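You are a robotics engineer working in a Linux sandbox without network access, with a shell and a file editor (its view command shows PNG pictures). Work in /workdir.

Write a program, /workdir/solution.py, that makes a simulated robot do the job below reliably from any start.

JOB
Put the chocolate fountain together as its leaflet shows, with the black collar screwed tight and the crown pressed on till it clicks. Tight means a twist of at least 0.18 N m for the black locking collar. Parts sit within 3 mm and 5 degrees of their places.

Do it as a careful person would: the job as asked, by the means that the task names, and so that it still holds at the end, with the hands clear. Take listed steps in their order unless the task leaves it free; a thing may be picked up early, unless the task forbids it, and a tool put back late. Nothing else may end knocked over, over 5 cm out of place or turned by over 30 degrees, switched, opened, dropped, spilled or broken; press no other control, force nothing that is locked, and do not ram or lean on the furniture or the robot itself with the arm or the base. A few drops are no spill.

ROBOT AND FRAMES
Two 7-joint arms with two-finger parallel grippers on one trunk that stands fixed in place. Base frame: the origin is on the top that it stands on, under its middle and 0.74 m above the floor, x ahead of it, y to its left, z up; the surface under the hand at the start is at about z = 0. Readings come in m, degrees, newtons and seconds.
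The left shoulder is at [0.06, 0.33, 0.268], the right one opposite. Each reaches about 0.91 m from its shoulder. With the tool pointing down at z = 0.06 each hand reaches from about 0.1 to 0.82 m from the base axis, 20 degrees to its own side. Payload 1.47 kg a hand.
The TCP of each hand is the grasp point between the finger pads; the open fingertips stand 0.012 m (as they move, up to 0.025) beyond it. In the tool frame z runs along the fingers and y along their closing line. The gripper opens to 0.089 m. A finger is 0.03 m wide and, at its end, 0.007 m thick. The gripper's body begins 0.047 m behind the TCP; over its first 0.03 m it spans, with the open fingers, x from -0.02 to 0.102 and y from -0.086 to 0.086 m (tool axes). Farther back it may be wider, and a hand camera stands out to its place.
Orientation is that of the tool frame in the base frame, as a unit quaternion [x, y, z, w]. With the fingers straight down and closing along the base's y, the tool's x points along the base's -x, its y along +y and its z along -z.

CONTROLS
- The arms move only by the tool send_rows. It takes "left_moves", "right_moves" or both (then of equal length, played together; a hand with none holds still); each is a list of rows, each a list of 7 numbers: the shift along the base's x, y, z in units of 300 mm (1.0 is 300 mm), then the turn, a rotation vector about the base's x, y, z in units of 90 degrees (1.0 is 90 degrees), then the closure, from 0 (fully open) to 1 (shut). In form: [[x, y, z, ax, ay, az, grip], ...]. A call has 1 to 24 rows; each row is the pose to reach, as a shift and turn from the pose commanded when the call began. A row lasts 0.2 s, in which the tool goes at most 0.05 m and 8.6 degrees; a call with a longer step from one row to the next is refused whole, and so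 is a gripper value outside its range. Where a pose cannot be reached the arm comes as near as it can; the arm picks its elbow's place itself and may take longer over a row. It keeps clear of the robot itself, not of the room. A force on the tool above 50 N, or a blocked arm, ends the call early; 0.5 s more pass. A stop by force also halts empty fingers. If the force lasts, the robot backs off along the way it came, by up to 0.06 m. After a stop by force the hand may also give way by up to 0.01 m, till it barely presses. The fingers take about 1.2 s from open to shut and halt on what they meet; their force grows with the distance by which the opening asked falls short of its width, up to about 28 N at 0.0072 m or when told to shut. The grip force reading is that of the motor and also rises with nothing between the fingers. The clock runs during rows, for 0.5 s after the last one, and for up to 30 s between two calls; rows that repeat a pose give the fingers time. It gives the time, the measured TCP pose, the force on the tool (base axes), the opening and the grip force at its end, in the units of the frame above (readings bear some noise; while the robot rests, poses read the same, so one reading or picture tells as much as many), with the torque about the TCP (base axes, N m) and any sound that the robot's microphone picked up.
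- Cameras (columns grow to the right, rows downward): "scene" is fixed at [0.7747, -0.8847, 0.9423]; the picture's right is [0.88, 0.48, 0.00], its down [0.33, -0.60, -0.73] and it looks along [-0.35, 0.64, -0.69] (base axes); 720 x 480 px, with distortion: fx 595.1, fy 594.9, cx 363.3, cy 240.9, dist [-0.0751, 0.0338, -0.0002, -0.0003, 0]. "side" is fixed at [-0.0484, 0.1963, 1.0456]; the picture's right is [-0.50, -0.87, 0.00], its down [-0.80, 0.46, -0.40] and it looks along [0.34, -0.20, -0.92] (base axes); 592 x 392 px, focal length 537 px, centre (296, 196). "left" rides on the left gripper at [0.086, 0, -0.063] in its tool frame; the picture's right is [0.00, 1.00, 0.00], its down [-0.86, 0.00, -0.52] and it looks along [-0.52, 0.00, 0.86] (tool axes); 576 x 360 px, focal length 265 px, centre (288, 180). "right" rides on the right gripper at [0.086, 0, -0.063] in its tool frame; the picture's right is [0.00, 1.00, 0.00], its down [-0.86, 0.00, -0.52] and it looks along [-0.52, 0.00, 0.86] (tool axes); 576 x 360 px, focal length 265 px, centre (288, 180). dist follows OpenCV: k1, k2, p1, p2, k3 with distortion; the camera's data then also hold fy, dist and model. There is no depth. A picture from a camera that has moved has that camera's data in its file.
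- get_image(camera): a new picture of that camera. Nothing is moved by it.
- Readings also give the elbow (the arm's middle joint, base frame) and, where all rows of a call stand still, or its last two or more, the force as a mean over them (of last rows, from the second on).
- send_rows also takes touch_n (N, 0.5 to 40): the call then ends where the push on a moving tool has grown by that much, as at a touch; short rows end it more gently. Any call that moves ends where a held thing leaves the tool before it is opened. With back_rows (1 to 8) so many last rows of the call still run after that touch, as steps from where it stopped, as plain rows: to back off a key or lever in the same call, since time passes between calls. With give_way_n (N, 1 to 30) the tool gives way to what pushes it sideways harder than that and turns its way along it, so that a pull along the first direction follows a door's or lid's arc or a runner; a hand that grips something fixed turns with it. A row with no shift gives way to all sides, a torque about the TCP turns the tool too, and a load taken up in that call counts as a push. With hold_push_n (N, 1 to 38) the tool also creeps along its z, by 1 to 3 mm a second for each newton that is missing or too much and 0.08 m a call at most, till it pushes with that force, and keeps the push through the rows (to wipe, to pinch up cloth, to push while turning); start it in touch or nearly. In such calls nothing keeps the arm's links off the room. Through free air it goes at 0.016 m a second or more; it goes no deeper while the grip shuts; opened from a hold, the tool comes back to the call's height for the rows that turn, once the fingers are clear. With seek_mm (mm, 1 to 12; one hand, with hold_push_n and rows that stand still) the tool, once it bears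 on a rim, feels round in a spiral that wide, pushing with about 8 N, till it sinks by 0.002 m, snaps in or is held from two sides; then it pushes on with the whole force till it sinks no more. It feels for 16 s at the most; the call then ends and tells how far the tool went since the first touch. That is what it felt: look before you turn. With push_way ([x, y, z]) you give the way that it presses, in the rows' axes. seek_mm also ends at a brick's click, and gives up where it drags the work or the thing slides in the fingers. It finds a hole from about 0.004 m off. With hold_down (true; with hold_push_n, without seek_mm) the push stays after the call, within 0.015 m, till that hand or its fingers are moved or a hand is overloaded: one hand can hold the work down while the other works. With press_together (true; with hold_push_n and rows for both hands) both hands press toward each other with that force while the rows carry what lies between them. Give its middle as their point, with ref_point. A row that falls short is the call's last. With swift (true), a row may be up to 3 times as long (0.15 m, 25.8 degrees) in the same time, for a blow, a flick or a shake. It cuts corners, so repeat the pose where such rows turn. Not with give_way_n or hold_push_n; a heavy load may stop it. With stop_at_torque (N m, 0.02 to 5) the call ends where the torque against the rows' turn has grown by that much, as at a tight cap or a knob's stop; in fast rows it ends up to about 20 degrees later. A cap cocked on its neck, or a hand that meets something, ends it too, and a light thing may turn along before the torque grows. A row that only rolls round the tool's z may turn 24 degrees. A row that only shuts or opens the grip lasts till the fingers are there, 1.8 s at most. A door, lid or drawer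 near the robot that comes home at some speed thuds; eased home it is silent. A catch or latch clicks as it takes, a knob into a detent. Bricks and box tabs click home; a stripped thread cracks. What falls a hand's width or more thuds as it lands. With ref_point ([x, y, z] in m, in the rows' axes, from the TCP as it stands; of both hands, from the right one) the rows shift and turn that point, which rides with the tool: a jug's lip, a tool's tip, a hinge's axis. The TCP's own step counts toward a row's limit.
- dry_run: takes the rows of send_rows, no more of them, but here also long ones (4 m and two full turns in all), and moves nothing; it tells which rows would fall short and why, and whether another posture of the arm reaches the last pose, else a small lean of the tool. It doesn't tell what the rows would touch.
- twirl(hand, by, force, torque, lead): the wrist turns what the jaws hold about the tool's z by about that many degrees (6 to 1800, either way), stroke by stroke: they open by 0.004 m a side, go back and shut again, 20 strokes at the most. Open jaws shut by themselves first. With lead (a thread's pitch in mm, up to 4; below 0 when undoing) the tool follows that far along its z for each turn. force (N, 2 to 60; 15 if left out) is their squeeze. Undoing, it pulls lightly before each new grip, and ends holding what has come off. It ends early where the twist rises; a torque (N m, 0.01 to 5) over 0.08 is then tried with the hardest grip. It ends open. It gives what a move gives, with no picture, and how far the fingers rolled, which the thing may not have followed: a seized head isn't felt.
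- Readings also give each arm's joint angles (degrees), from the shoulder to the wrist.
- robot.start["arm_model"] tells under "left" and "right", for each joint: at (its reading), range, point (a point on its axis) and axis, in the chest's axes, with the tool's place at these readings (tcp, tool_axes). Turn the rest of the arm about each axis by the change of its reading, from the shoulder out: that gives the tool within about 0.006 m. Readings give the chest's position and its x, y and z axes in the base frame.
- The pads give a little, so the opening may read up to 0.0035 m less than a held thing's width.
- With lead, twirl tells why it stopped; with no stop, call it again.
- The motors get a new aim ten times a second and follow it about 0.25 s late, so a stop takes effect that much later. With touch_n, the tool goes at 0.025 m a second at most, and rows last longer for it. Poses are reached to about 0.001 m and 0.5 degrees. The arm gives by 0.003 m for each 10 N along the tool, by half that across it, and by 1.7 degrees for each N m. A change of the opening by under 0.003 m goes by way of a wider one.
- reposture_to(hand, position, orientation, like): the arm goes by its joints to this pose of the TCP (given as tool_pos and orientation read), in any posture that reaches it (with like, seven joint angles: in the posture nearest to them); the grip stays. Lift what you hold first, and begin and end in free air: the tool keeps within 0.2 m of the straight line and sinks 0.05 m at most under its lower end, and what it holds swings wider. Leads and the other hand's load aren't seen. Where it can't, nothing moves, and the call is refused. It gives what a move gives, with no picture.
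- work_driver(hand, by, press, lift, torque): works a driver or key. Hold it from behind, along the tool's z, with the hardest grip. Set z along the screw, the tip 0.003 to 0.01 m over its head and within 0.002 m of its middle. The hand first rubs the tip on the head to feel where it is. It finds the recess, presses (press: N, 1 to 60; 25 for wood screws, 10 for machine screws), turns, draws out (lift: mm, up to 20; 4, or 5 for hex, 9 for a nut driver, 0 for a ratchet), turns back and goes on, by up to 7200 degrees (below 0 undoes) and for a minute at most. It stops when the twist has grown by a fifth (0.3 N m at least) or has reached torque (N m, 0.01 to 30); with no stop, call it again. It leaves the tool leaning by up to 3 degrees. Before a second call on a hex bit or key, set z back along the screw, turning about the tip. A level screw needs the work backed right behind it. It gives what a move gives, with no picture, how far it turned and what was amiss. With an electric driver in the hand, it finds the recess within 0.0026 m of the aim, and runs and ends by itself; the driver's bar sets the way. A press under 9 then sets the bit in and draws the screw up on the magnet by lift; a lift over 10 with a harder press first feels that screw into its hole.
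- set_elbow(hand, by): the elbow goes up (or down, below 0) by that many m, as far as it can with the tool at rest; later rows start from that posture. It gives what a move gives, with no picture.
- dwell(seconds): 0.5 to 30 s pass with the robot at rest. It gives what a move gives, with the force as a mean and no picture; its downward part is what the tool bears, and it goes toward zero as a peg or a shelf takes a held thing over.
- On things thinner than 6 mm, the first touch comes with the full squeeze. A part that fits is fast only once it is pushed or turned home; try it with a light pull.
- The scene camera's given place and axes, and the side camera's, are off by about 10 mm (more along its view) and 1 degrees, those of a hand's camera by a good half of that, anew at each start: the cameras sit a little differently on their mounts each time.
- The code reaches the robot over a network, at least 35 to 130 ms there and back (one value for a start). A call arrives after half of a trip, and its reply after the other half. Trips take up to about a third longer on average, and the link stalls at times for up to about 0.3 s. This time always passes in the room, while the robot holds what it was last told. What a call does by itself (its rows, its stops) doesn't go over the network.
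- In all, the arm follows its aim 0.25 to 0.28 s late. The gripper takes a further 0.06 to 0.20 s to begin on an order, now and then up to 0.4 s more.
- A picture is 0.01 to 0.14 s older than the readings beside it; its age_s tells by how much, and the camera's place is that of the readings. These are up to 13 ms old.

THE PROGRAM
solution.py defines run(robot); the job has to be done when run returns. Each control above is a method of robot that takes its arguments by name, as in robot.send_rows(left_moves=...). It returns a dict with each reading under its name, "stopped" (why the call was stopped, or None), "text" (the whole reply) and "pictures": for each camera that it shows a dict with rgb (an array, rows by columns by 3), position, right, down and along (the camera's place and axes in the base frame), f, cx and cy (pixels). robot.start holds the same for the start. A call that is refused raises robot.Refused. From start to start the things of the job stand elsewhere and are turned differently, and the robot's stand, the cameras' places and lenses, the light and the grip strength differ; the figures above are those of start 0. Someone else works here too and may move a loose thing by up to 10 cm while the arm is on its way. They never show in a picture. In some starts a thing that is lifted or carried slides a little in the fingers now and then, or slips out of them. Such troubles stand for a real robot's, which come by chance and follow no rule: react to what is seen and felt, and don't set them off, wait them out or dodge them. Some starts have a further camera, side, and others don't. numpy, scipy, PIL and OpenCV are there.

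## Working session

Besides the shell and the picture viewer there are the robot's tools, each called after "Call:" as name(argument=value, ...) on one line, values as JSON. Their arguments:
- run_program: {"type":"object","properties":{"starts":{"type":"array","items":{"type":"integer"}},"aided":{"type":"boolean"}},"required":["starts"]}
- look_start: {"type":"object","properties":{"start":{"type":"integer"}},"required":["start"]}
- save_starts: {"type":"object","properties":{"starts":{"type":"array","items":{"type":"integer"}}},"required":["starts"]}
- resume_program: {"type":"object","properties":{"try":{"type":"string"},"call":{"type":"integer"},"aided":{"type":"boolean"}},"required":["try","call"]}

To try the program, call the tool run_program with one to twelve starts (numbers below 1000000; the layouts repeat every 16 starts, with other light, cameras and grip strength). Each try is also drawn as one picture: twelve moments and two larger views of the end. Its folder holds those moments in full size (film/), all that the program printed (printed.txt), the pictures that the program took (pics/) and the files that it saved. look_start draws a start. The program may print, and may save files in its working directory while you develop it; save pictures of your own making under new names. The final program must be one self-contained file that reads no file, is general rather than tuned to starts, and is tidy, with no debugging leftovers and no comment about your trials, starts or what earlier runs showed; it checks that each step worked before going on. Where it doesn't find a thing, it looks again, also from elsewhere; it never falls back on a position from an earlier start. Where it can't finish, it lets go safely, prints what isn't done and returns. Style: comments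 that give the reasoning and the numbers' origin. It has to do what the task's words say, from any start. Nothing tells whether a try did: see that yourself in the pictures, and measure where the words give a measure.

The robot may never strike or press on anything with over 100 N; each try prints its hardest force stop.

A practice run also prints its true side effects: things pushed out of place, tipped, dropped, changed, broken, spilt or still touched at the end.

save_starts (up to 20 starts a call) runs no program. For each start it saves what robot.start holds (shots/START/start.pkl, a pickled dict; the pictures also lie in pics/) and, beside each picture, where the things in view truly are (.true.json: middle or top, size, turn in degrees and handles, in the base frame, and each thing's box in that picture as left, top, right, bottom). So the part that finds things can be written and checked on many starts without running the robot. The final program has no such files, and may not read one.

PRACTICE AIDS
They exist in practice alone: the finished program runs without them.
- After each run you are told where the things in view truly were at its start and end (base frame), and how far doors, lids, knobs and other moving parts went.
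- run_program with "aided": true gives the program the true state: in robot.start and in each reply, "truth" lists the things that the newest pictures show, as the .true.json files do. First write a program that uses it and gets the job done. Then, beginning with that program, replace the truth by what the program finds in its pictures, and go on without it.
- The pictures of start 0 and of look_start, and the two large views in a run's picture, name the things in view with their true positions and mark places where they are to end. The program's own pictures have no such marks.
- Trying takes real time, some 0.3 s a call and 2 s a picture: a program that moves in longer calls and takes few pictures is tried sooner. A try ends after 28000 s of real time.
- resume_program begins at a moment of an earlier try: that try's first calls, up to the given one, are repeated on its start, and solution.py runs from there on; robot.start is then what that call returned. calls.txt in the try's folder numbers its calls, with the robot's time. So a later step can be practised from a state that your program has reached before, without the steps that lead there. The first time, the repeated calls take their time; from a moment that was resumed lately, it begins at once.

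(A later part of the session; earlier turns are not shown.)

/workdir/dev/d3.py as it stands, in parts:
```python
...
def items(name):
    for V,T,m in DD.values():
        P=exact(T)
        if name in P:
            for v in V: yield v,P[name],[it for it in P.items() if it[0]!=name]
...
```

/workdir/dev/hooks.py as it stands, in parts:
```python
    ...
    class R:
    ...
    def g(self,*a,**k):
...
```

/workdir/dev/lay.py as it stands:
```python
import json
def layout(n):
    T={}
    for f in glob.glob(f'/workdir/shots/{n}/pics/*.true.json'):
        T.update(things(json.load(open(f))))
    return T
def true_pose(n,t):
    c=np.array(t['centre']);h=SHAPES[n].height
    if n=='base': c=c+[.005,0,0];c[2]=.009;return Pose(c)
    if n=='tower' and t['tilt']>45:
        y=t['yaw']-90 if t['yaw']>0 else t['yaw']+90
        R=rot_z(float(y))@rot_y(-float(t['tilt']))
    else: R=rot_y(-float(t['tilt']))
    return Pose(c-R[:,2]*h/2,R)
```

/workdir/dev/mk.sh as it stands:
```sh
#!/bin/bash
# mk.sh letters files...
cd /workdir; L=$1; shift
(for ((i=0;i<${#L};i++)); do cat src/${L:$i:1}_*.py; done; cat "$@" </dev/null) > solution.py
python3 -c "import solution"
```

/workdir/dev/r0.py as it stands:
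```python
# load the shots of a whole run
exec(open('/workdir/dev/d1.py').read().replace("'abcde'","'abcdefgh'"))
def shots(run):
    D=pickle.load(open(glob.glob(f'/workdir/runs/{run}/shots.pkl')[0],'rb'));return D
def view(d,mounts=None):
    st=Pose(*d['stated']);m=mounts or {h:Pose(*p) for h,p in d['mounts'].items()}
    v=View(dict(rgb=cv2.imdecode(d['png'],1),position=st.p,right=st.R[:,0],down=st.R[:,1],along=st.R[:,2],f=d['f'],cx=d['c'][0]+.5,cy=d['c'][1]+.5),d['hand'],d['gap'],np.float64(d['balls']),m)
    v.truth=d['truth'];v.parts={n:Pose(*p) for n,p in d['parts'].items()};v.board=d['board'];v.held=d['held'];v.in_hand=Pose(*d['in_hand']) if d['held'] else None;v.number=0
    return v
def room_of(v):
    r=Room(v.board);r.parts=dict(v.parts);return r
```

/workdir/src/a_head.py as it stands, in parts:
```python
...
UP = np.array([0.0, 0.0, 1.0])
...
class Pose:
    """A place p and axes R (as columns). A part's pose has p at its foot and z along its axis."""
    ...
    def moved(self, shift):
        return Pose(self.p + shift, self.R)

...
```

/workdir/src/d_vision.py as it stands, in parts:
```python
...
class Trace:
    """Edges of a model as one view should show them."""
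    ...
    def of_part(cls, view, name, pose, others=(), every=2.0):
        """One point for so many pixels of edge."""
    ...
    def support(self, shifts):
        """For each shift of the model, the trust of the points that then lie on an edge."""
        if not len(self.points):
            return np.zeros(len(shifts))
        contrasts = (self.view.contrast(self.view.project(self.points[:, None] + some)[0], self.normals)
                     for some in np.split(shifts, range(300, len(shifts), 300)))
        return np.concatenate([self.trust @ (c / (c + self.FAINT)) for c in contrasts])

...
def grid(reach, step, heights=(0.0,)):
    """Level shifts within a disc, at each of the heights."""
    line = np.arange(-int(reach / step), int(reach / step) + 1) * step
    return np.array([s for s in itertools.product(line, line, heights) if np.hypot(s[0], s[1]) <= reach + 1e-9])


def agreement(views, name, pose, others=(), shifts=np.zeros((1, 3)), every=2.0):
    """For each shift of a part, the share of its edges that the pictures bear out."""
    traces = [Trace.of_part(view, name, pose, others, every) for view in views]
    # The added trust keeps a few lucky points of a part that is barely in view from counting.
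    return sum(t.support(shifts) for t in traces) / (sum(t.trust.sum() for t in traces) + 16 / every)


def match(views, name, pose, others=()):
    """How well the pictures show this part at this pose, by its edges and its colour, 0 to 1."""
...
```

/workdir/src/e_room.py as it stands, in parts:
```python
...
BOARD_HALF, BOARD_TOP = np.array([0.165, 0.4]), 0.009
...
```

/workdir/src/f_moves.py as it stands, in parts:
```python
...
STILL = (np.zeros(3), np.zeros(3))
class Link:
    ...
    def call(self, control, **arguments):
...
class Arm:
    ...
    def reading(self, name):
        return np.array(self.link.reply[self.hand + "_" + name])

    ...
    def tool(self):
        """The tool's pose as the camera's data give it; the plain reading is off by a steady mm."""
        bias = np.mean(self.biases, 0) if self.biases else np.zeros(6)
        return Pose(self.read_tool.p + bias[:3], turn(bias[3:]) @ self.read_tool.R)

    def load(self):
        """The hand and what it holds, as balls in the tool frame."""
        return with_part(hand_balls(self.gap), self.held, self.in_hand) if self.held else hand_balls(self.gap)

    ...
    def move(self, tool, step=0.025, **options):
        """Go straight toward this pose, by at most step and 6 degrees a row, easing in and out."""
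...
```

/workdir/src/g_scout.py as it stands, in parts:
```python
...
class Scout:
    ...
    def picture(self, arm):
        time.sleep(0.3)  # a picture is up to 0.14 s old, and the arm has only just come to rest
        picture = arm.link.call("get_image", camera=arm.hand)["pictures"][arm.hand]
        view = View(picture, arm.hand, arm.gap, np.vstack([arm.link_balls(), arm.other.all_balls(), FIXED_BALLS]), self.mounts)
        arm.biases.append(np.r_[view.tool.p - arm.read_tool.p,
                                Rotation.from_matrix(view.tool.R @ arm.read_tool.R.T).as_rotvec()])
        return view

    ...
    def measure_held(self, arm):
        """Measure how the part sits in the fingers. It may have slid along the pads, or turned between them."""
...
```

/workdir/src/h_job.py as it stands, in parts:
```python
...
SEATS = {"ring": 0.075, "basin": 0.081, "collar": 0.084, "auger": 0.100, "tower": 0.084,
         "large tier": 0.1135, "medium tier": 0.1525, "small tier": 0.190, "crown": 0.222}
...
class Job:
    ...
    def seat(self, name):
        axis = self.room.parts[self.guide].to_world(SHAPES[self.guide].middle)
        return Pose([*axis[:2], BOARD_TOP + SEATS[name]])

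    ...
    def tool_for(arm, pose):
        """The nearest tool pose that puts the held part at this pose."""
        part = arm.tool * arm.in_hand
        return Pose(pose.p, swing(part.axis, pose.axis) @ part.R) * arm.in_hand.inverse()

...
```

```bash
cd /workdir; grep -h -E "held |lowered|chose|carried" runs/018_start0/log.txt runs/017_start0/log.txt | cut -c1-190; grep -h MOVED runs/*/log.txt | head; grep -l "left the tool" runs/*/log.txt runs/*/printed.txt; cat dev/d1.py dev/util.py
```

```text
 101  159    chose right cost 121 lean 0 width 41.8 open 57.8 q [ 53.  23.  12. 122.  -9.  35.  12.] goal [385.1   2.1  84. ] cpu 2
 122  186    carried gap 42.0 q [ 41.   2.   4. 124.  -0.  53.  16.] F [-0.2 -0.9  0. ]
 122  190    held ring #13 a 0.70 slide [-1.3 -0.  -1. ] [-0.9  0.5  0. ] at [382.4   1.3 148.5] tilt 1.1 ERR [-0.6 -0.7 -0.5] dt 0
 128  197    lowered short 22.2
 132  205    . 59 send_rows right {'hold_push_n': 8, 'seek_mm': 5, 'push_way': [0, 0, -1]} p [385.3   1.3 108.4] F [ 0.3 -0.4  1.4] T [-2. -6. -1.] gap 42.0 {'the right tool went since the f
 142  218    chose left cost 47 lean 32 width 7.0 open 23.0 q [  38.   35.   -6.  101.  -11.   73. -112.] goal [385.6   1.9  90. ] cpu 1
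 162  242    carried gap 5.0 q [ 45.  50.  12.  51. -13. 111. -97.] F [ 0.4  0.1 -2.1]
 162  245    held basin #16 a 0.56 slide [-2.2  0.6 -0.3] [-0.2 -0.  -0. ] at [389.3   4.  161.8] tilt 0.5 ERR [ 0.3  1.  -2.2] dt -0
 168  256    lowered short -2.1
 176  270    chose right cost 112 lean 0 width 35.2 open 51.2 q [  40.   20.   37.  134.  -50.   37. -108.] goal [384.6   2.1  99. ] cpu 3
 201  304    carried gap 35.3 q [  19.    3.   28.  123.   -2.   54. -117.] F [0.1 0.8 0.2]
 201  306    held collar #19 a 0.73 slide [-0.2  0.   1.4] [ 0.6  0.5 -0. ] at [385.4   2.7 149.8] tilt 0.9 ERR [ 1.4 -0.3 -0.2] dt -0
 206  312    lowered short 8.2
 209  319    . 99 send_rows right {'hold_push_n': 8, 'seek_mm': 5, 'push_way': [0, 0, -1]} p [385.1   1.7 126.9] F [1.1 0.3 1. ] T [-3.  0.  1.] gap 35.3 {'the right tool went since the firs
 333  514    chose left cost 48 lean 0 width 24.0 open 40.0 q [ 13.  18.  54. 121. -20.  49. 108.] goal [384.4   1.7 109. ] cpu 2
 353  545    carried gap 23.1 q [ -7.  -4.  51. 114.   3.  68. 103.] F [ 0.4 -0.5 -0.1]
 353  547    held auger #24 a 0.57 slide [ 0.3 -0.3  0.1] [ 0.3 -0.9 -0. ] at [386.3   1.  210.1] tilt 0.8 ERR [-0.7  1.  -0.9] dt 1
 357  554    lowered short -0.4
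 372  581    chose left cost 28 lean 0 width 24.0 open 40.0 q [ 35.  -1.  11. 118.  -0.  63.  16.] goal [384.2   1.7 109. ] cpu 2
 388  605    carried gap 22.6 q [ 29.  -3.  16. 115.   1.  68.  -0.] F [ 0.1 -0.1 -0.4]
 388  607    held auger #29 a 0.51 slide [ 1. -0.  1.] [-0.   0.2  0. ] at [384.1   0.8 207.6] tilt 0.1 ERR [-0.9  0.8 -1.4] dt 0
 393  616    lowered short -1.8
 412  646    chose left cost 196 lean 75 width 41.6 open 57.6 q [ 61.  22.  33. 129. -45.  45. -48.] goal [384.1   1.7  93. ] cpu 3
 445  704    carried gap 40.9 q [ 96.  49. -48.  69. -29. 120. 115.] F [ 0.1  0.8 -1.3]
 445  707    held tower #34 a 0.45 slide [-0.5 -0.  -0.6] [-0.   0.  -0.2] at [383.2   0.8 328.1] tilt 0.1 ERR [-0.8  0.8 -0.9] dt -1
 456  724    lowered short -0.9
 468  741    chose right cost 106 lean 55 width 50.6 open 66.6 q [ -31.   27.   30.  129.   47.   58. -144.] goal [384.9   2.1 122.5] cpu 2
 491  771    carried gap 50.4 q [ -47.   26.   80.  108.   28.   80. -109.] F [ 0.2  0.4 -1.7]
 491  774    held large tier #37 a 0.71 slide [ 1.  -0.1 -0.8] [0.  1.4 0. ] at [385.    0.8 279. ] tilt 1.2 ERR [-0.  -0.2  1. ] dt 1
 498  786    lowered short 38.6
 503  805    . 212 send_rows right {'hold_push_n': 8, 'seek_mm': 5, 'push_way': [0, 0, -1]} p [390.4  -1.7 167.2] F [ 0.3 -0.5  0.1] T [5. 1. 2.] gap 50.4 {'the right tool went since the fir
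 516  829    chose right cost 109 lean 35 width 45.4 open 61.4 q [ -29.   23.   20.  120.   13.   68. -152.] goal [384.9   1.8 161.5] cpu 2
 536  859    carried gap 46.0 q [  -5.   11.   39.   97.   25.   91. -119.] F [-0.1 -0.3 -1.9]
 536  862    held medium tier #41 a 0.80 slide [ 0.2 -0.1  0.9] [ 0.1 -0.4  0. ] at [384.4   2.3 276.4] tilt 0.3 ERR [0.4 0.3 0.4] dt 0
 544  873    lowered short 1.1
 560  899    chose left cost 141 lean 0 width 40.4 open 56.4 q [71. 57. -3. 60.  3. 64. 68.] goal [385.4   2.2 199. ] cpu 3
 582  927    carried gap 40.7 q [ 65.  -4. -20. 109.  -1.  75.  76.] F [ 0.1  0.3 -0.4]
 582  930    held small tier #45 a 0.71 slide [-0.7  0.1  2.3] [-0.4 -0.6  0. ] at [385.3   3.2 270.7] tilt 0.7 ERR [-0.7  0.2 -1.3] dt 1
 586  937    lowered short 29.3
 606 1000    held small tier #46 a 0.73 slide [-0.7 -0.3  1.5] [ 2.  -0.7 -0. ] at [381.3  -4.5 275.1] tilt 2.2 ERR [-0.7 -0.5 -1.9] dt -1
 610 1006    lowered short 28.8
 615 1022    . 261 send_rows left {'hold_push_n': 8, 'seek_mm': 5, 'push_way': [0, 0, -1]} p [384.7   3.5 239.6] F [-0.5  0.   0.2] T [-3. -3.  4.] gap 41.2 {'the left tool went since the fi
 625 1036    chose right cost 134 lean 20 width 53.8 open 69.8 q [ 70.  57.   4.  66.  20.  49. -76.] goal [386.2   1.5 231. ] cpu 2
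 647 1063    carried gap 52.4 q [  40.   10.   -1.   94.   12.   92. -142.] F [-0.8 -0.6  0.3]
 647 1064    held crown #49 a 0.74 slide [-1.3  0.   0.3] [-0.4 -2.6 -0.2] at [385.7   0.3 269.5] tilt 2.6 ERR [ 0.7  0.3 -1.5] dt 2
 651 1070    lowered short -0.7
 676 1126    chose left cost 82 lean 0 width 53.8 open 69.8 q [ 29.  -2.  16. 114.   2.  69.  44.] goal [386.6  -1.3 231. ] cpu 2
 692 1151    carried gap 51.6 q [ 30.  -2.  16. 110.   1.  72.   0.] F [-0.1  0.1 -3.8]
 692 1153    held crown #53 a 0.69 slide [ 2.  -0.3 -2.6] [ 0.4 -1.5 -0. ] at [388.   -2.2 270.2] tilt 1.5 ERR [ 1.  -1.2  0.2] dt 1
 696 1162    lowered short 0.1
 719 1215    chose right cost 81 lean 0 width 53.8 open 69.8 q [ -12.   -4.   56.  115.    5.   68. -108.] goal [381.8   5.5 231. ] cpu 2
   90    chose right cost 122 lean 0 width 41.8 open 57.8 q [ 52.  23.  14. 122. -10.  36. 148.] goal [385.    2.2  84. ] cpu 4
  112    carried gap 40.2 q [ 21.   3.  25. 124.  -2.  53. 138.] F [-0.2  1.5 -0.1]
  112    held ring #14 m 0.36 slide [-2.2  0.2 -0.6] [-1.3 -2.6  0. ] at [383.4   5.2 148. ] tilt 2.8 ERR [ 0.4  1.2 -1. ] dt 1
  116    lowered short 2.8
  123    chose left cost 45 lean 32 width 7.0 open 23.0 q [ 15.  16. -22. 133.  45.  55. -56.] goal [384.8   2.4  90. ] cpu 1
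  145    carried gap 5.2 q [ 34.   3. -14. 125.  36.  64. -30.] F [ 0.1  1.  -2. ]
  145    held basin #17 m 0.51 slide [-1.6  0.5  0.8] [-1.1  0.1  0.1] at [383.7   3.1 161.9] tilt 1.4 ERR [-0.3  0.1 -1.1] dt 0
  150    lowered short -3.8
  159    chose left cost 17 lean 32 width 7.0 open 23.0 q [ 28.  40.   6.  78.  13.  90. -60.] goal [384.8   2.2  90. ] cpu 2
  173    carried gap 5.5 q [ 26.  36.   8.  74.  12.  96. -59.] F [-0.3  0.  -1.6]
  173    held basin #20 m 0.52 slide [ 0.3  0.4 -0.2] [-0.  -0.2 -0.1] at [384.    1.7 161.4] tilt 0.2 ERR [-1.   1.7 -1.6] dt -1
  178    lowered short -1.7
  184    chose left cost 22 lean 32 width 7.0 open 23.0 q [  36.   48.   30.   68.  -26.  100. -100.] goal [384.8   2.2  90. ] cpu 1
 326  505      MOVED collar [0.385, 0.002, 0.106] -> [0.385, 0.002, 0.1] tilt 0
 692 1153    MOVED tower [0.384, 0.002, 0.168] -> [0.387, -0.001, 0.195] tilt 1
 692 1153    MOVED large tier [0.384, 0.002, 0.138] -> [0.387, 0.0, 0.166] tilt 1
 692 1153    MOVED medium tier [0.384, 0.002, 0.177] -> [0.387, -0.001, 0.205] tilt 0
 692 1153    MOVED small tier [0.384, 0.001, 0.212] -> [0.387, -0.001, 0.24] tilt 1
 712 1202    MOVED tower [0.387, -0.001, 0.195] -> [0.385, 0.001, 0.168] tilt 0
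 712 1202    MOVED large tier [0.387, 0.0, 0.166] -> [0.385, 0.001, 0.138] tilt 0
 712 1202    MOVED medium tier [0.387, -0.001, 0.205] -> [0.385, 0.001, 0.177] tilt 0
 712 1202    MOVED small tier [0.387, -0.001, 0.24] -> [0.385, 0.001, 0.212] tilt 0
runs/013_start0/printed.txt
import sys;sys.path.insert(0,'/workdir/dev');from util import *
exec(src(*os.environ.get('SRC','abcde')));exec(open('/workdir/dev/x0.py').read().split('PARK=')[0]);exec(open('/workdir/dev/lay.py').read())
import time
def data(n,run='015'):
    D=pickle.load(open(glob.glob(f'/workdir/runs/{run}_start{n}/views.pkl')[0],'rb'));mounts={h:Pose() for h in HANDS};V=[]
    for d in D:
        p=dict(d['pic']);p['rgb']=cv2.imdecode(p['rgb'],1);v=View(p,d['hand'],d['gap'],np.vstack([d['balls'],FIXED_BALLS]),mounts);v.tag=d['tag'];v.truth=d['truth'];v.read=Pose(*d['read']);V.append(v)
    return V,D[-1]['truth'],mounts
def sheet(I,cols,f='/workdir/dev/v.png'):
    I=list(I)
    while len(I)%cols: I.append(I[0]*0)
    cv2.imwrite(f,np.vstack([np.hstack(I[i:i+cols]) for i in range(0,len(I),cols)]))
def draw(v,traces,box=None,k=3,gam=.7,centre=None):
    im=cv2.resize(v.rgb[:,:,::-1],None,fx=k,fy=k,interpolation=cv2.INTER_CUBIC);im=np.uint8(255*(im/255)**gam)
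    P=np.concatenate([t.pixels for t in traces]+[np.zeros((0,2))])
    for u in (P+.5)*k-.5: cv2.circle(im,tuple(np.int32(u*8)),6,(0,255,0),-1,cv2.LINE_AA,3)
    if box:
        c=(P.max(0)+P.min(0))/2 if centre is None else np.array(centre)
        c=np.int32(np.clip(c*k,[box[0]//2,box[1]//2],[576*k-box[0]//2,360*k-box[1]//2]));im=im[c[1]-box[1]//2:c[1]+box[1]//2,c[0]-box[0]//2:c[0]+box[0]//2]
    return np.ascontiguousarray(im)
def exact(T):
    b=np.array([*T['board']['centre'][:2],0]);P={}
    for n,o in (('base',(.01,0,.009)),('ring',(-.105,.125,.016)),('basin',(.055,.2,.009)),('large tier',(.075,-.175,.009)),('medium tier',(.07,-.328,.009)),('auger',(-.1,-.11,.009))):
        if np.hypot(*(np.array(T[n]['centre'])-b-o)[:2])<.01: P[n]=Pose(b+o)
    return P
def cdata(n):
    V,T,m=data(n);M=pickle.load(open('/workdir/dev/mounts.pkl','rb'))[n]
    for h in HANDS: m[h]=Pose(*M[h])
    for v in V: v.refresh()
    return V,T,m
import os,glob,pickle
def src(*names): return ''.join(open(f).read() for n in names for f in sorted(glob.glob('/workdir/src/%s_*.py'%n)))
```

```bash
cd /workdir; python3 - <<'E'
import pickle,glob
D=pickle.load(open('runs/018_start0/shots.pkl','rb'))
print(len(D));print(D[13]['truth']['ring']);print(D[13]['truth']['base'])
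for i,d in enumerate(D): print(i,d['hand'][0],int(d['clock']),d['held'],end=' | ')
E
grep -h -E "twirl|tighten" -A3 runs/018_start0/log.txt | cut -c1-260 | head -24; ls runs/018_start0 | head -20
```

```text
86
{'name': 'red sealing ring', 'centre': [0.383, 0.002, 0.149], 'size': [0.042, 0.042, 0.006], 'yaw': -120.0, 'tilt': 1, 'foot_top_z': [0.146, 0.153], 'n': 56, 'free': False}
{'name': 'chocolate fountain base', 'centre': [0.38, 0.002, 0.069], 'size': [0.14, 0.15, 0.12], 'yaw': -90.0, 'tilt': 0, 'foot_top_z': [0.009, 0.129], 'n': 56, 'free': True}
0 l 5 None | 1 l 18 None | 2 l 23 None | 3 r 37 None | 4 r 40 None | 5 r 43 None | 6 r 50 None | 7 r 57 None | 8 r 62 None | 9 l 71 None | 10 l 76 None | 11 l 83 None | 12 r 109 None | 13 r 122 ring | 14 r 135 None | 15 l 148 None | 16 l 162 basin | 17 l 171 None | 18 r 188 None | 19 r 201 collar | 20 r 212 None | 21 l 222 None | 22 l 326 None | 23 l 339 None | 24 l 352 auger | 25 l 360 None | 26 l 363 None | 27 l 368 None | 28 l 379 None | 29 l 388 auger | 30 l 395 None | 31 r 403 None | 32 r 407 None | 33 l 423 None | 34 l 445 tower | 35 l 458 None | 36 r 475 None | 37 r 491 large tier | 38 r 505 None | 39 l 513 None | 40 r 521 None | 41 r 536 medium tier | 42 r 546 None | 43 l 554 None | 44 l 567 None | 45 l 582 small tier | 46 l 605 small tier | 47 l 618 None | 48 r 631 None | 49 r 646 crown | 50 r 665 None | 51 l 673 None | 52 l 681 None | 53 l 692 crown | 54 l 711 None | 55 l 714 None | 56 r 726 None | 57 l 737 None | 58 l 742 None | 59 l 749 None | 60 l 786 None | 61 l 794 None | 62 r 804 None | 63 r 812 None | 64 r 815 None | 65 r 823 None | 66 r 829 None | 67 r 839 None | 68 r 847 None | 69 l 856 None | 70 l 861 None | 71 l 868 None | 72 r 882 None | 73 r 919 None | 74 r 923 None | 75 r 930 None | 76 r 936 None |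 77 r 940 None | 78 r 979 None | 79 r 985 None | 80 r 994 None | 81 r 1000 None | 82 r 1005 None | 83 r 1010 None | 84 r 1013 None | 85 r 1017 None |  212  325    tighten
 221  333      . 107 reposture_to left {} p [384.1   2.1 187.4] F [ 0.3 -0.3  0.2] T [ 1.  0. -3.] gap 23.1   [-28.   0.  28.   0.  -1.  -0.   0.]
 223  336      confirm collar #21 True m 0.57 views 2 at [385.1   2.1 106.6] tilt 0.7 ERR [0.1 0.1 0.6] dt 1
 227  339      . 111 send_rows left {'touch_n': 5} p [384.9   2.2 128.7] F [ 0.1 -0.7 -0.4] T [ 1. -1. -1.] gap 50.8   
 282  428      . 113 twirl left {'by': 720, 'force': 15, 'torque': 0.25, 'lead': 2.0} p [385.    2.  126.1] F [ 0.7  0.9 -1.1] T [ 1. -2.  1.] gap 53.6 {'fingers rolled': 720.0, 'strokes': 6}  
 321  492      . 115 twirl left {'by': 720, 'force': 15, 'torque': 0.25, 'lead': 2.0} p [384.5   2.5 123.5] F [-0.5  0.5 -0.4] T [ 1. -2.  0.] gap 53.1 {'fingers rolled': 366.0, 'strokes': 5} the twist at the wrist rose to the torque asked for 
 326  505      MOVED collar [0.385, 0.002, 0.106] -> [0.385, 0.002, 0.1] tilt 0
 326  506      confirm basin #22 True m 0.71 views 3 at [384.4   1.7 105.1] tilt 0.2 ERR [-0.6  0.7 -0.9] dt 0
 326  506      confirm collar #22 True m 0.57 views 1 at [385.1   2.3 100.3] tilt 0.8 ERR [0.1 0.3 0.3] dt 1
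calls.txt
film
film.png
log.txt
pics
printed.txt
shots.pkl
solution.py
```

```bash
cd /workdir; sed -n '50,60p' runs/018_start0/calls.txt | cut -c1-150
cat > dev/e4.py <<'E'

import pickle
np.set_printoptions(precision=2, suppress=True, linewidth=200)
def restore(robot,run,k):
    d=pickle.load(open(f'/workdir/runs/{run}/shots.pkl','rb'))[k];job=Job(robot)
    job.room.board=d['board'];job.room.parts={n:Pose(*p) for n,p in d['parts'].items()}
    for h,m in d['mounts'].items(): job.scout.mounts[h]=Pose(*m)
    arm=job.arms[d['hand']];arm.held=d['held'];arm.in_hand=Pose(*d['in_hand']);arm.closure=1.
    return job,arm
def run(robot):
    job,arm=restore(robot,'018_start0',13);job.link.call('dwell',seconds=.5);f=open('log.txt','w')
    P=lambda *a:print(*a,file=f,flush=True)
    job.scout.measure_held(arm);P('held',(arm.tool*arm.in_hand).p*1000,'bias',arm.biases[0]*1000,'toolx',arm.tool.R[:,0])
    goal=job.seat('ring');tool=job.tool_for(arm,goal);top=tool.moved(UP*.026)
    for i in range(4):
        arm.move(top.moved(UP*.005));P('res',(arm.tool.p-top.p)*1000,np.degrees(np.cross(arm.tool.axis,top.axis)))
    v=job.scout.picture(arm);P('bias',arm.biases[-1]*1000)
    arm.move(top);arm.rows([STILL]*3);P('free',(arm.tool.p-top.p)*1000,arm.reading('wrist_force'),arm.reading('wrist_torque'))
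    here=np.zeros(3);Z=np.zeros(3)
    for x in np.arange(-2.25,2.3,.75):
      for y in np.arange(-2.25,2.3,.75):
        to=np.array([x,y,0])/1000;d=to-here
        rows=[(UP*-here[2],Z),(d,Z),(d,Z),(d-UP*.002,Z),(d-UP*.0035,Z)]+[(d-UP*.005,Z)]*4
        s=arm.rows(rows);here=to-UP*.005
        P('%.2f %.2f'%(x,y),(arm.tool.p-top.p)*1000,'F',arm.reading('wrist_force'),'T',arm.reading('wrist_torque')*100,s or '')
    P(job.link.reply['text'])
E
dev/mk.sh abcdefgh dev/e4.py
```

```text
50 113.8 s send_rows
51 115.3 s send_rows
52 116.6 s send_rows
53 118.7 s reposture_to
54 120.3 s send_rows
55 122.2 s send_rows
56 122.6 s get_image
57 125.4 s send_rows
58 127.9 s send_rows
59 132.5 s send_rows
60 133.9 s send_rows
```

Call:
resume_program(try="018_start0", call=55, aided=true)

```text
start 0: the program ran to its end; ended at 249 s after 58 calls; force stops 0; side effects: choc seal is still touched; picture: runs/019_start0/film.png
truly, at the start (base frame, m): red sealing ring middle [0.27, 0.127, 0.019], turned -90.0 degrees; steel chocolate basin middle [0.43, 0.202, 0.026], turned -90.0 degrees; cream auger middle [0.275, -0.108, 0.073], turned -90.0 degrees; stepped steel tower middle [0.075, -0.118, 0.021], turned 91.0 degrees; large steel tier middle [0.45, -0.173, 0.025], turned -90.0 degrees; medium steel tier middle [0.445, -0.326, 0.024], turned -90.0 degrees; small steel tier middle [0.3, -0.313, 0.023], turned -90.0 degrees; black locking collar middle [0.195, 0.092, 0.012], turned 161.0 degrees; brown crown cup middle [0.231, 0.368, 0.021], turned -109.0 degrees; chocolate fountain base middle [0.38, 0.002, 0.069], turned -90.0 degrees; chocolate fountain leaflet middle [0.644, 0.002, 0.133], turned -90.0 degrees; teal fountain board middle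 [0.375, 0.002, 0.011], turned -90.0 degrees
truly, at the end (base frame, m): red sealing ring middle [0.39, 0.006, 0.111], turned -120.0 degrees; steel chocolate basin middle [0.43, 0.202, 0.026], turned -90.0 degrees; cream auger middle [0.275, -0.108, 0.073], turned -90.0 degrees; stepped steel tower middle [0.075, -0.118, 0.021], turned 91.0 degrees; large steel tier middle [0.45, -0.173, 0.025], turned -90.0 degrees; medium steel tier middle [0.445, -0.326, 0.024], turned -90.0 degrees; small steel tier middle [0.3, -0.313, 0.023], turned -90.0 degrees; black locking collar middle [0.195, 0.092, 0.012], turned 161.0 degrees; brown crown cup middle [0.231, 0.368, 0.021], turned -109.0 degrees; chocolate fountain base middle [0.38, 0.002, 0.069], turned -90.0 degrees; teal fountain board middle [0.375, 0.002, 0.011], turned -90.0 degrees; chocolate fountain leaflet middle [0.644, 0.002, 0.133], turned -90.0 degrees; white baking board middle [0.205, 0.002, -0.184], turned -90.0 degrees
```

```bash
cd /workdir; cat runs/019_start0/log.txt | cut -c1-400
```

```text
held [381.91   1.59 145.1 ] bias [ 0.5  -0.26  0.13  0.96  0.47  1.8 ] toolx [0.86 0.5  0.  ]
res [ 0.67 -0.12  5.82] [-0.17 -0.02  0.  ]
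res [-0.53 -0.62  4.52] [-0.17 -0.02  0.  ]
res [ 0.47 -0.42  5.82] [ 0.24  0.21 -0.  ]
res [-0.03  0.98  4.62] [-0.2   0.09  0.  ]
bias [ 0.6  -0.43  0.26 -1.66  1.36  0.85]
free [-0.08 -0.2   0.18] [0.3 0.4 0.2] [ 0.02 -0.01  0.02]
-2.25 -2.25 [-1.48 -2.2  -5.02] F [1.2 1.2 0.7] T [ 5. -6. -1.] 
-2.25 -1.50 [-1.48 -0.7  -5.52] F [ 0.2 -0.5  0.2] T [1. 0. 0.] 
-2.25 -0.75 [-1.78 -0.7  -4.62] F [-0.3 -1.2  2.5] T [-1. -1. -1.] 
-2.25 0.00 [-1.88  0.1  -4.12] F [-0.6 -0.7  2.8] T [-4.  2.  1.] 
-2.25 0.75 [-1.48  1.   -3.42] F [-1.  -1.   4.4] T [-10.   2.  -1.] 
-2.25 1.50 [-1.88  1.8  -2.52] F [-0.6 -0.5  4. ] T [-8.  0. -2.] 
-2.25 2.25 [-1.88  2.5  -2.32] F [-1.8 -2.3  6.3] T [-12.   4.  -2.] 
-1.50 -2.25 [-1.48 -1.1  -5.52] F [ 0.1  0.3 -0.6] T [0. 1. 0.] 
-1.50 -1.50 [-1.18 -1.   -5.02] F [-0.3  0.6 -0.1] T [-4.  0.  0.] 
-1.50 -0.75 [-1.28 -1.1  -4.72] F [0.2 0.9 0. ] T [ 3.  1. -3.] 
-1.50 0.00 [-1.38 -0.   -4.22] F [ 0.9 -3.   2.6] T [-11.  -1.  -3.] 
-1.50 0.75 [-1.48  1.1  -3.52] F [-0.4 -1.4  5.2] T [-5.  0. -5.] 
-1.50 1.50 [-1.58  1.9  -3.02] F [-1.2 -1.8  5.9] T [-13.   3.   0.] 
-1.50 2.25 [-1.28  2.8  -2.32] F [-1.1 -0.8  5.2] T [-10.   2.  -4.] 
-0.75 -2.25 [-1.08 -2.3  -5.02] F [1.4 1.3 2. ] T [2. 0. 0.] 
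-0.75 -1.50 [-0.58 -1.6  -5.82] F [ 0.3 -0.9 -0.8] T [ 1.  1. -1.] 
-0.75 -0.75 [-0.28 -0.2  -4.42] F [-0.2 -1.3  2.9] T [-3. -1. -1.] 
-0.75 0.00 [-0.18  0.6  -3.72] F [-0.9 -1.7  2.8] T [-8.  7. -3.] 
-0.75 0.75 [-0.88  1.4  -3.42] F [-0.4 -0.9  3.4] T [-6. -1.  0.] 
-0.75 1.50 [-0.58  1.9  -2.92] F [-1.8 -2.   5.5] T [-14.   9.   0.] 
-0.75 2.25 [ 0.22  3.3  -2.42] F [-1.7 -1.2  6. ] T [-13.   5.  -5.] 
0.00 -2.25 [ 0.32 -1.6  -4.32] F [-1.2  0.6  2.8] T [7. 1. 0.] 
0.00 -1.50 [ 0.02 -1.6  -4.62] F [-3.9  0.8  4. ] T [ 3. 11.  4.] 
0.00 -0.75 [ 0.42 -0.9  -4.32] F [-1.1 -0.4  2.5] T [-4.  6. -3.] 
0.00 0.00 [ 1.12 -0.3  -3.62] F [-1.6 -1.3  5.3] T [-1.  8.  1.] 
0.00 0.75 [ 1.32  0.8  -3.22] F [-3.1 -2.1  6.9] T [-12.   8.   1.] 
0.00 1.50 [ 0.92  1.6  -2.62] F [-3.  -2.3  6.4] T [-10.   8.   2.] 
0.00 2.25 [ 0.72  1.6  -2.82] F [-2.9 -2.7  6.2] T [-11.   8.   0.] 
0.75 -2.25 [ 1.62 -2.1  -3.02] F [-1.3 -0.3  3.5] T [4. 7. 1.] 
0.75 -1.50 [ 1.42 -1.7  -3.42] F [-0.4  0.   3.1] T [4. 3. 0.] 
0.75 -0.75 [ 1.32 -1.1  -3.72] F [-1.1  0.4  3.3] T [4. 9. 1.] 
0.75 0.00 [ 1.02  0.2  -4.12] F [-2.5 -3.   3.3] T [-9.  9.  0.] 
0.75 0.75 [ 1.62  1.   -2.92] F [-0.9 -3.4  6.1] T [-14.  12.   3.] 
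0.75 1.50 [ 2.42  2.6  -2.92] F [-0.4 -0.1  4.9] T [-7.  0.  0.] 
0.75 2.25 [ 1.92  2.6  -2.92] F [-2.1 -0.6  4.7] T [-6.  3.  0.] 
1.50 -2.25 [ 2.32 -1.9  -2.92] F [-1.4 -0.5  5.4] T [-1.  7.  0.] 
1.50 -1.50 [ 3.12 -0.9  -2.62] F [-0.6 -2.4  5.3] T [-2.  8.  4.] 
1.50 -0.75 [ 1.82 -0.   -3.52] F [-1.9 -1.8  3.9] T [-6.  9. -1.] 
1.50 0.00 [ 2.72  1.1  -2.92] F [-2.  -0.2  5.7] T [-1. 11. -3.] 
1.50 0.75 [ 2.52  1.1  -2.92] F [-0.9 -0.4  3.9] T [-3.  8.  2.] 
1.50 1.50 [ 2.82  2.6  -2.72] F [-1.9 -1.3  4.7] T [-11.   5.   1.] 
1.50 2.25 [ 2.82  3.1  -2.62] F [ 0.6 -1.3  4.9] T [-8. -4.  1.] 
2.25 -2.25 [ 2.62 -1.6  -2.62] F [-3.3 -2.   6.5] T [-1. 11.  2.] 
2.25 -1.50 [ 3.92 -0.8  -2.72] F [ 0.1 -1.1  5.5] T [1. 5. 3.] 
2.25 -0.75 [ 2.42 -0.2  -3.52] F [-2.6 -0.6  3.5] T [1. 6. 0.] 
2.25 0.00 [ 3.82  0.6  -2.92] F [-1.2 -1.9  6.3] T [-2. 11.  2.] 
2.25 0.75 [ 2.92  1.2  -2.92] F [0.2 0.4 3.7] T [0. 3. 2.] 
2.25 1.50 [ 3.52  2.2  -2.92] F [-0.5 -1.5  6. ] T [-10.   4.   1.] 
2.25 2.25 [ 3.92  3.3  -2.82] F [ 0.2 -0.7  4.9] T [-5.  5.  0.] 
clock: 249.3
left_tool_pos: [0.4736, 0.1144, 0.8034]
left_orientation: [-0.148, 0.853, -0.3, 0.401]
left_wrist_force: [0.8, 0.2, -1.0]
left_mean force: [0.01, -0.08, 0.17]
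left_wrist_torque: [0.03, -0.01, -0.01]
left_finger_gap: 0.0886
left_grasp_force: 0.0
left_joint angles: [31.9, -5.4, -3.2, 50.8, -1.7, 74.4, -132.3]
left_elbow: [0.0836, 0.3199, 0.562]
right_tool_pos: [0.3902, 0.0063, 0.1313]
right_orientation: [0.966, 0.258, -0.007, -0.006]
right_wrist_force: [0.2, -0.7, 4.9]
right_mean force: [-1.63, -1.53, 5.69]
right_wrist_torque: [-0.05, 0.05, 0.0]
right_finger_gap: 0.0419
right_grasp_force: 27.6
right_joint angles: [39.3, 7.7, 5.9, 124.5, 0.3, 48.1, 15.1]
right_elbow: [0.1265, -0.2693, 0.5505]
right joints allow a turn about the tool's z of: [160.0, -190.0]
chest position: [-0.0, 0.0, 0.268]
chest axes: [[1.0, 0.0, 0.0001], [0.0, 1.0, 0.0], [-0.0001, 0.0, 1.0]]
```

```bash
cd /workdir; cat > dev/r4.py <<'E'
exec(open('/workdir/dev/r0.py').read())
np.set_printoptions(precision=2,suppress=True,linewidth=200)
D=shots('018_start0');SE=dict(base=0,**SEATS);SE.update({'small tier':.189,'medium tier':.153})
order=list(SE)
def stack(n,xy=(.385,.002),loose=0):
    return {k:Pose([*xy,BOARD_TOP+SE[k]+(loose if k=='collar' else 0)]) for k in order[:n]}
for k,n,loose in ((13,1,0),(14,2,0),(16,2,0),(17,3,0),(19,3,0),(20,4,.006),(21,4,.006),(22,4,0),(24,4,0),(25,5,0),(26,5,0),(27,5,0),(30,5,0),(34,5,0),(35,6,0),(37,6,0),(38,7,0),(39,7,0),(41,7,0),(42,8,0),(43,8,0),(45,8,0),(46,8,0),(47,9,0),(49,9,0),(50,10,0),(51,10,0),(52,10,0)):
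    v=view(D[k]);P=stack(n,loose=loose);extra=[(v.held,v.tool*v.in_hand)] if v.held else []
    oth=lambda name:[it for it in P.items() if it[0]!=name]+extra
    t=time.time();T=[Trace.of_part(v,a,p,oth(a),3.) for a,p in P.items()];sh=grid(.004,.0004)
    tr=sum(x.trust.sum() for x in T);s=sum(x.support(sh) for x in T)/(tr+5);b=sh[s.argmax()];t=time.time()-t
    far=grid(.11,.002);sf=sum(x.support(far) for x in T)/(tr+5);sf=sf[np.linalg.norm(far,axis=1)>.012]
    out='%2d %-11s trust %3d s %.2f far %.2f shift %s t %.2f'%(k,'H '+v.held if v.held else order[n-1],tr,s.max(),sf.max(),b[:2]*1000,t)
    if not v.held:
        name=order[n-1];p=P[name].moved(b);g=grid(.0015,.0005,(-.001,0,.001))
        sc=[]
        for dz in (0,.004,.008,.02):
            q=p.moved(UP*dz);a=agreement([v],name,q,oth(name),g);q=q.moved(g[a.argmax()]);sc.append((a.max(),match([v],name,q,oth(name))))
            if dz==0: out+=' own %s'%(g[a.argmax()]*1000)
        out+=' a %s m %s'%tuple(np.array(sc).T)
    elif k!=46:
        name=order[n];p=Pose([.385,.002,BOARD_TOP+SE[name]]);out+=' absent a %.2f'%agreement([v],name,p,oth(name),grid(.0015,.0005,(-.001,0,.001))).max()
    print(out)
E
python3 dev/r4.py
```

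```text
13 H ring      trust 128 s 0.74 far 0.37 shift [-0.4 -1.2] t 0.02 absent a 0.25
14 ring        trust 288 s 0.74 far 0.38 shift [-0.4 -0.8] t 0.03 own [ 0.5 -0.5 -1. ] a [0.77 0.66 0.56 0.39] m [0.61 0.53 0.41 0.22]
16 H basin     trust 104 s 0.73 far 0.40 shift [-0.4 -1.6] t 0.02 absent a 0.25
17 basin       trust 448 s 0.66 far 0.37 shift [ 0.  -1.2] t 0.06 own [ 0.  1. -1.] a [0.71 0.54 0.36 0.21] m [0.64 0.48 0.32 0.18]
19 H collar    trust 525 s 0.79 far 0.30 shift [ 0.8 -0.8] t 0.05 absent a 0.32
20 collar      trust 594 s 0.77 far 0.31 shift [ 0.4 -0.8] t 0.06 own [-1.  1.  1.] a [0.75 0.58 0.42 0.3 ] m [0.62 0.46 0.27 0.12]
21 collar      trust 513 s 0.71 far 0.31 shift [-0.8  0.4] t 0.06 own [ 1.  -0.5  0. ] a [0.76 0.65 0.46 0.34] m [0.59 0.47 0.29 0.15]
22 collar      trust 548 s 0.68 far 0.29 shift [-0.8  0. ] t 0.06 own [ 0.5  0.  -1. ] a [0.79 0.65 0.45 0.32] m [0.58 0.46 0.19 0.11]
24 H auger     trust 377 s 0.67 far 0.40 shift [-1.2 -0.4] t 0.04 absent a 0.47
25 auger       trust 471 s 0.67 far 0.36 shift [-1.2  0. ] t 0.07 own [0.  0.5 1. ] a [0.5  0.5  0.48 0.42] m [0.41 0.42 0.41 0.34]
26 auger       trust 461 s 0.69 far 0.39 shift [-1.2  0. ] t 0.06 own [0.5 0.  0. ] a [0.49 0.48 0.43 0.36] m [0.42 0.41 0.37 0.32]
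27 auger       trust 503 s 0.70 far 0.37 shift [-0.8  0. ] t 0.06 own [0. 0. 0.] a [0.57 0.57 0.55 0.52] m [0.51 0.51 0.48 0.46]
30 auger       trust 480 s 0.73 far 0.39 shift [-0.4  0. ] t 0.06 own [0. 0. 0.] a [0.57 0.55 0.48 0.45] m [0.52 0.51 0.44 0.4 ]
34 H tower     trust  34 s 0.75 far 0.58 shift [-1.6 -0.8] t 0.03 absent a 0.40
35 tower       trust 619 s 0.54 far 0.32 shift [-0.8 -2.8] t 0.08 own [ 0.  1. -1.] a [0.58 0.48 0.44 0.39] m [0.52 0.43 0.39 0.35]
37 H large tier trust 149 s 0.56 far 0.31 shift [ 1.2 -0.8] t 0.05 absent a 0.45
38 large tier  trust 624 s 0.62 far 0.32 shift [0.4 0.4] t 0.13 own [-1.   0.5  1. ] a [0.67 0.68 0.57 0.44] m [0.53 0.51 0.42 0.29]
39 large tier  trust 661 s 0.69 far 0.38 shift [-0.8  0.4] t 0.12 own [-0.5  1.   1. ] a [0.75 0.75 0.61 0.48] m [0.68 0.66 0.53 0.33]
41 H medium tier trust 251 s 0.67 far 0.40 shift [ 0.4 -0.8] t 0.07 absent a 0.58
42 medium tier trust 608 s 0.73 far 0.40 shift [0.4 0. ] t 0.10 own [-0.5  0.   1. ] a [0.62 0.66 0.64 0.5 ] m [0.49 0.5  0.49 0.35]
43 medium tier trust 547 s 0.69 far 0.41 shift [-1.2  0.8] t 0.10 own [-0.5  0.   0. ] a [0.66 0.64 0.54 0.48] m [0.57 0.56 0.46 0.39]
45 H small tier trust 299 s 0.72 far 0.45 shift [-1.6  0.4] t 0.09 absent a 0.32
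46 H small tier trust 333 s 0.69 far 0.37 shift [-1.6  0. ] t 0.10
47 small tier  trust 520 s 0.71 far 0.40 shift [-0.8  0.8] t 0.18 own [0.5 0.5 1. ] a [0.66 0.64 0.55 0.35] m [0.57 0.55 0.44 0.25]
49 H crown     trust 427 s 0.72 far 0.41 shift [0.4 0. ] t 0.16 absent a 0.54
50 crown       trust 603 s 0.72 far 0.33 shift [-0.4 -0.8] t 0.20 own [0. 0. 0.] a [0.77 0.61 0.5  0.37] m [0.62 0.49 0.36 0.25]
51 crown       trust 494 s 0.76 far 0.40 shift [-1.6 -0.4] t 0.15 own [-0.5  0.  -1. ] a [0.78 0.73 0.54 0.32] m [0.51 0.48 0.34 0.21]
52 crown       trust 494 s 0.79 far 0.41 shift [-1.2  0. ] t 0.13 own [-0.5  0.  -1. ] a [0.78 0.73 0.49 0.3 ] m [0.48 0.45 0.28 0.2 ]
```

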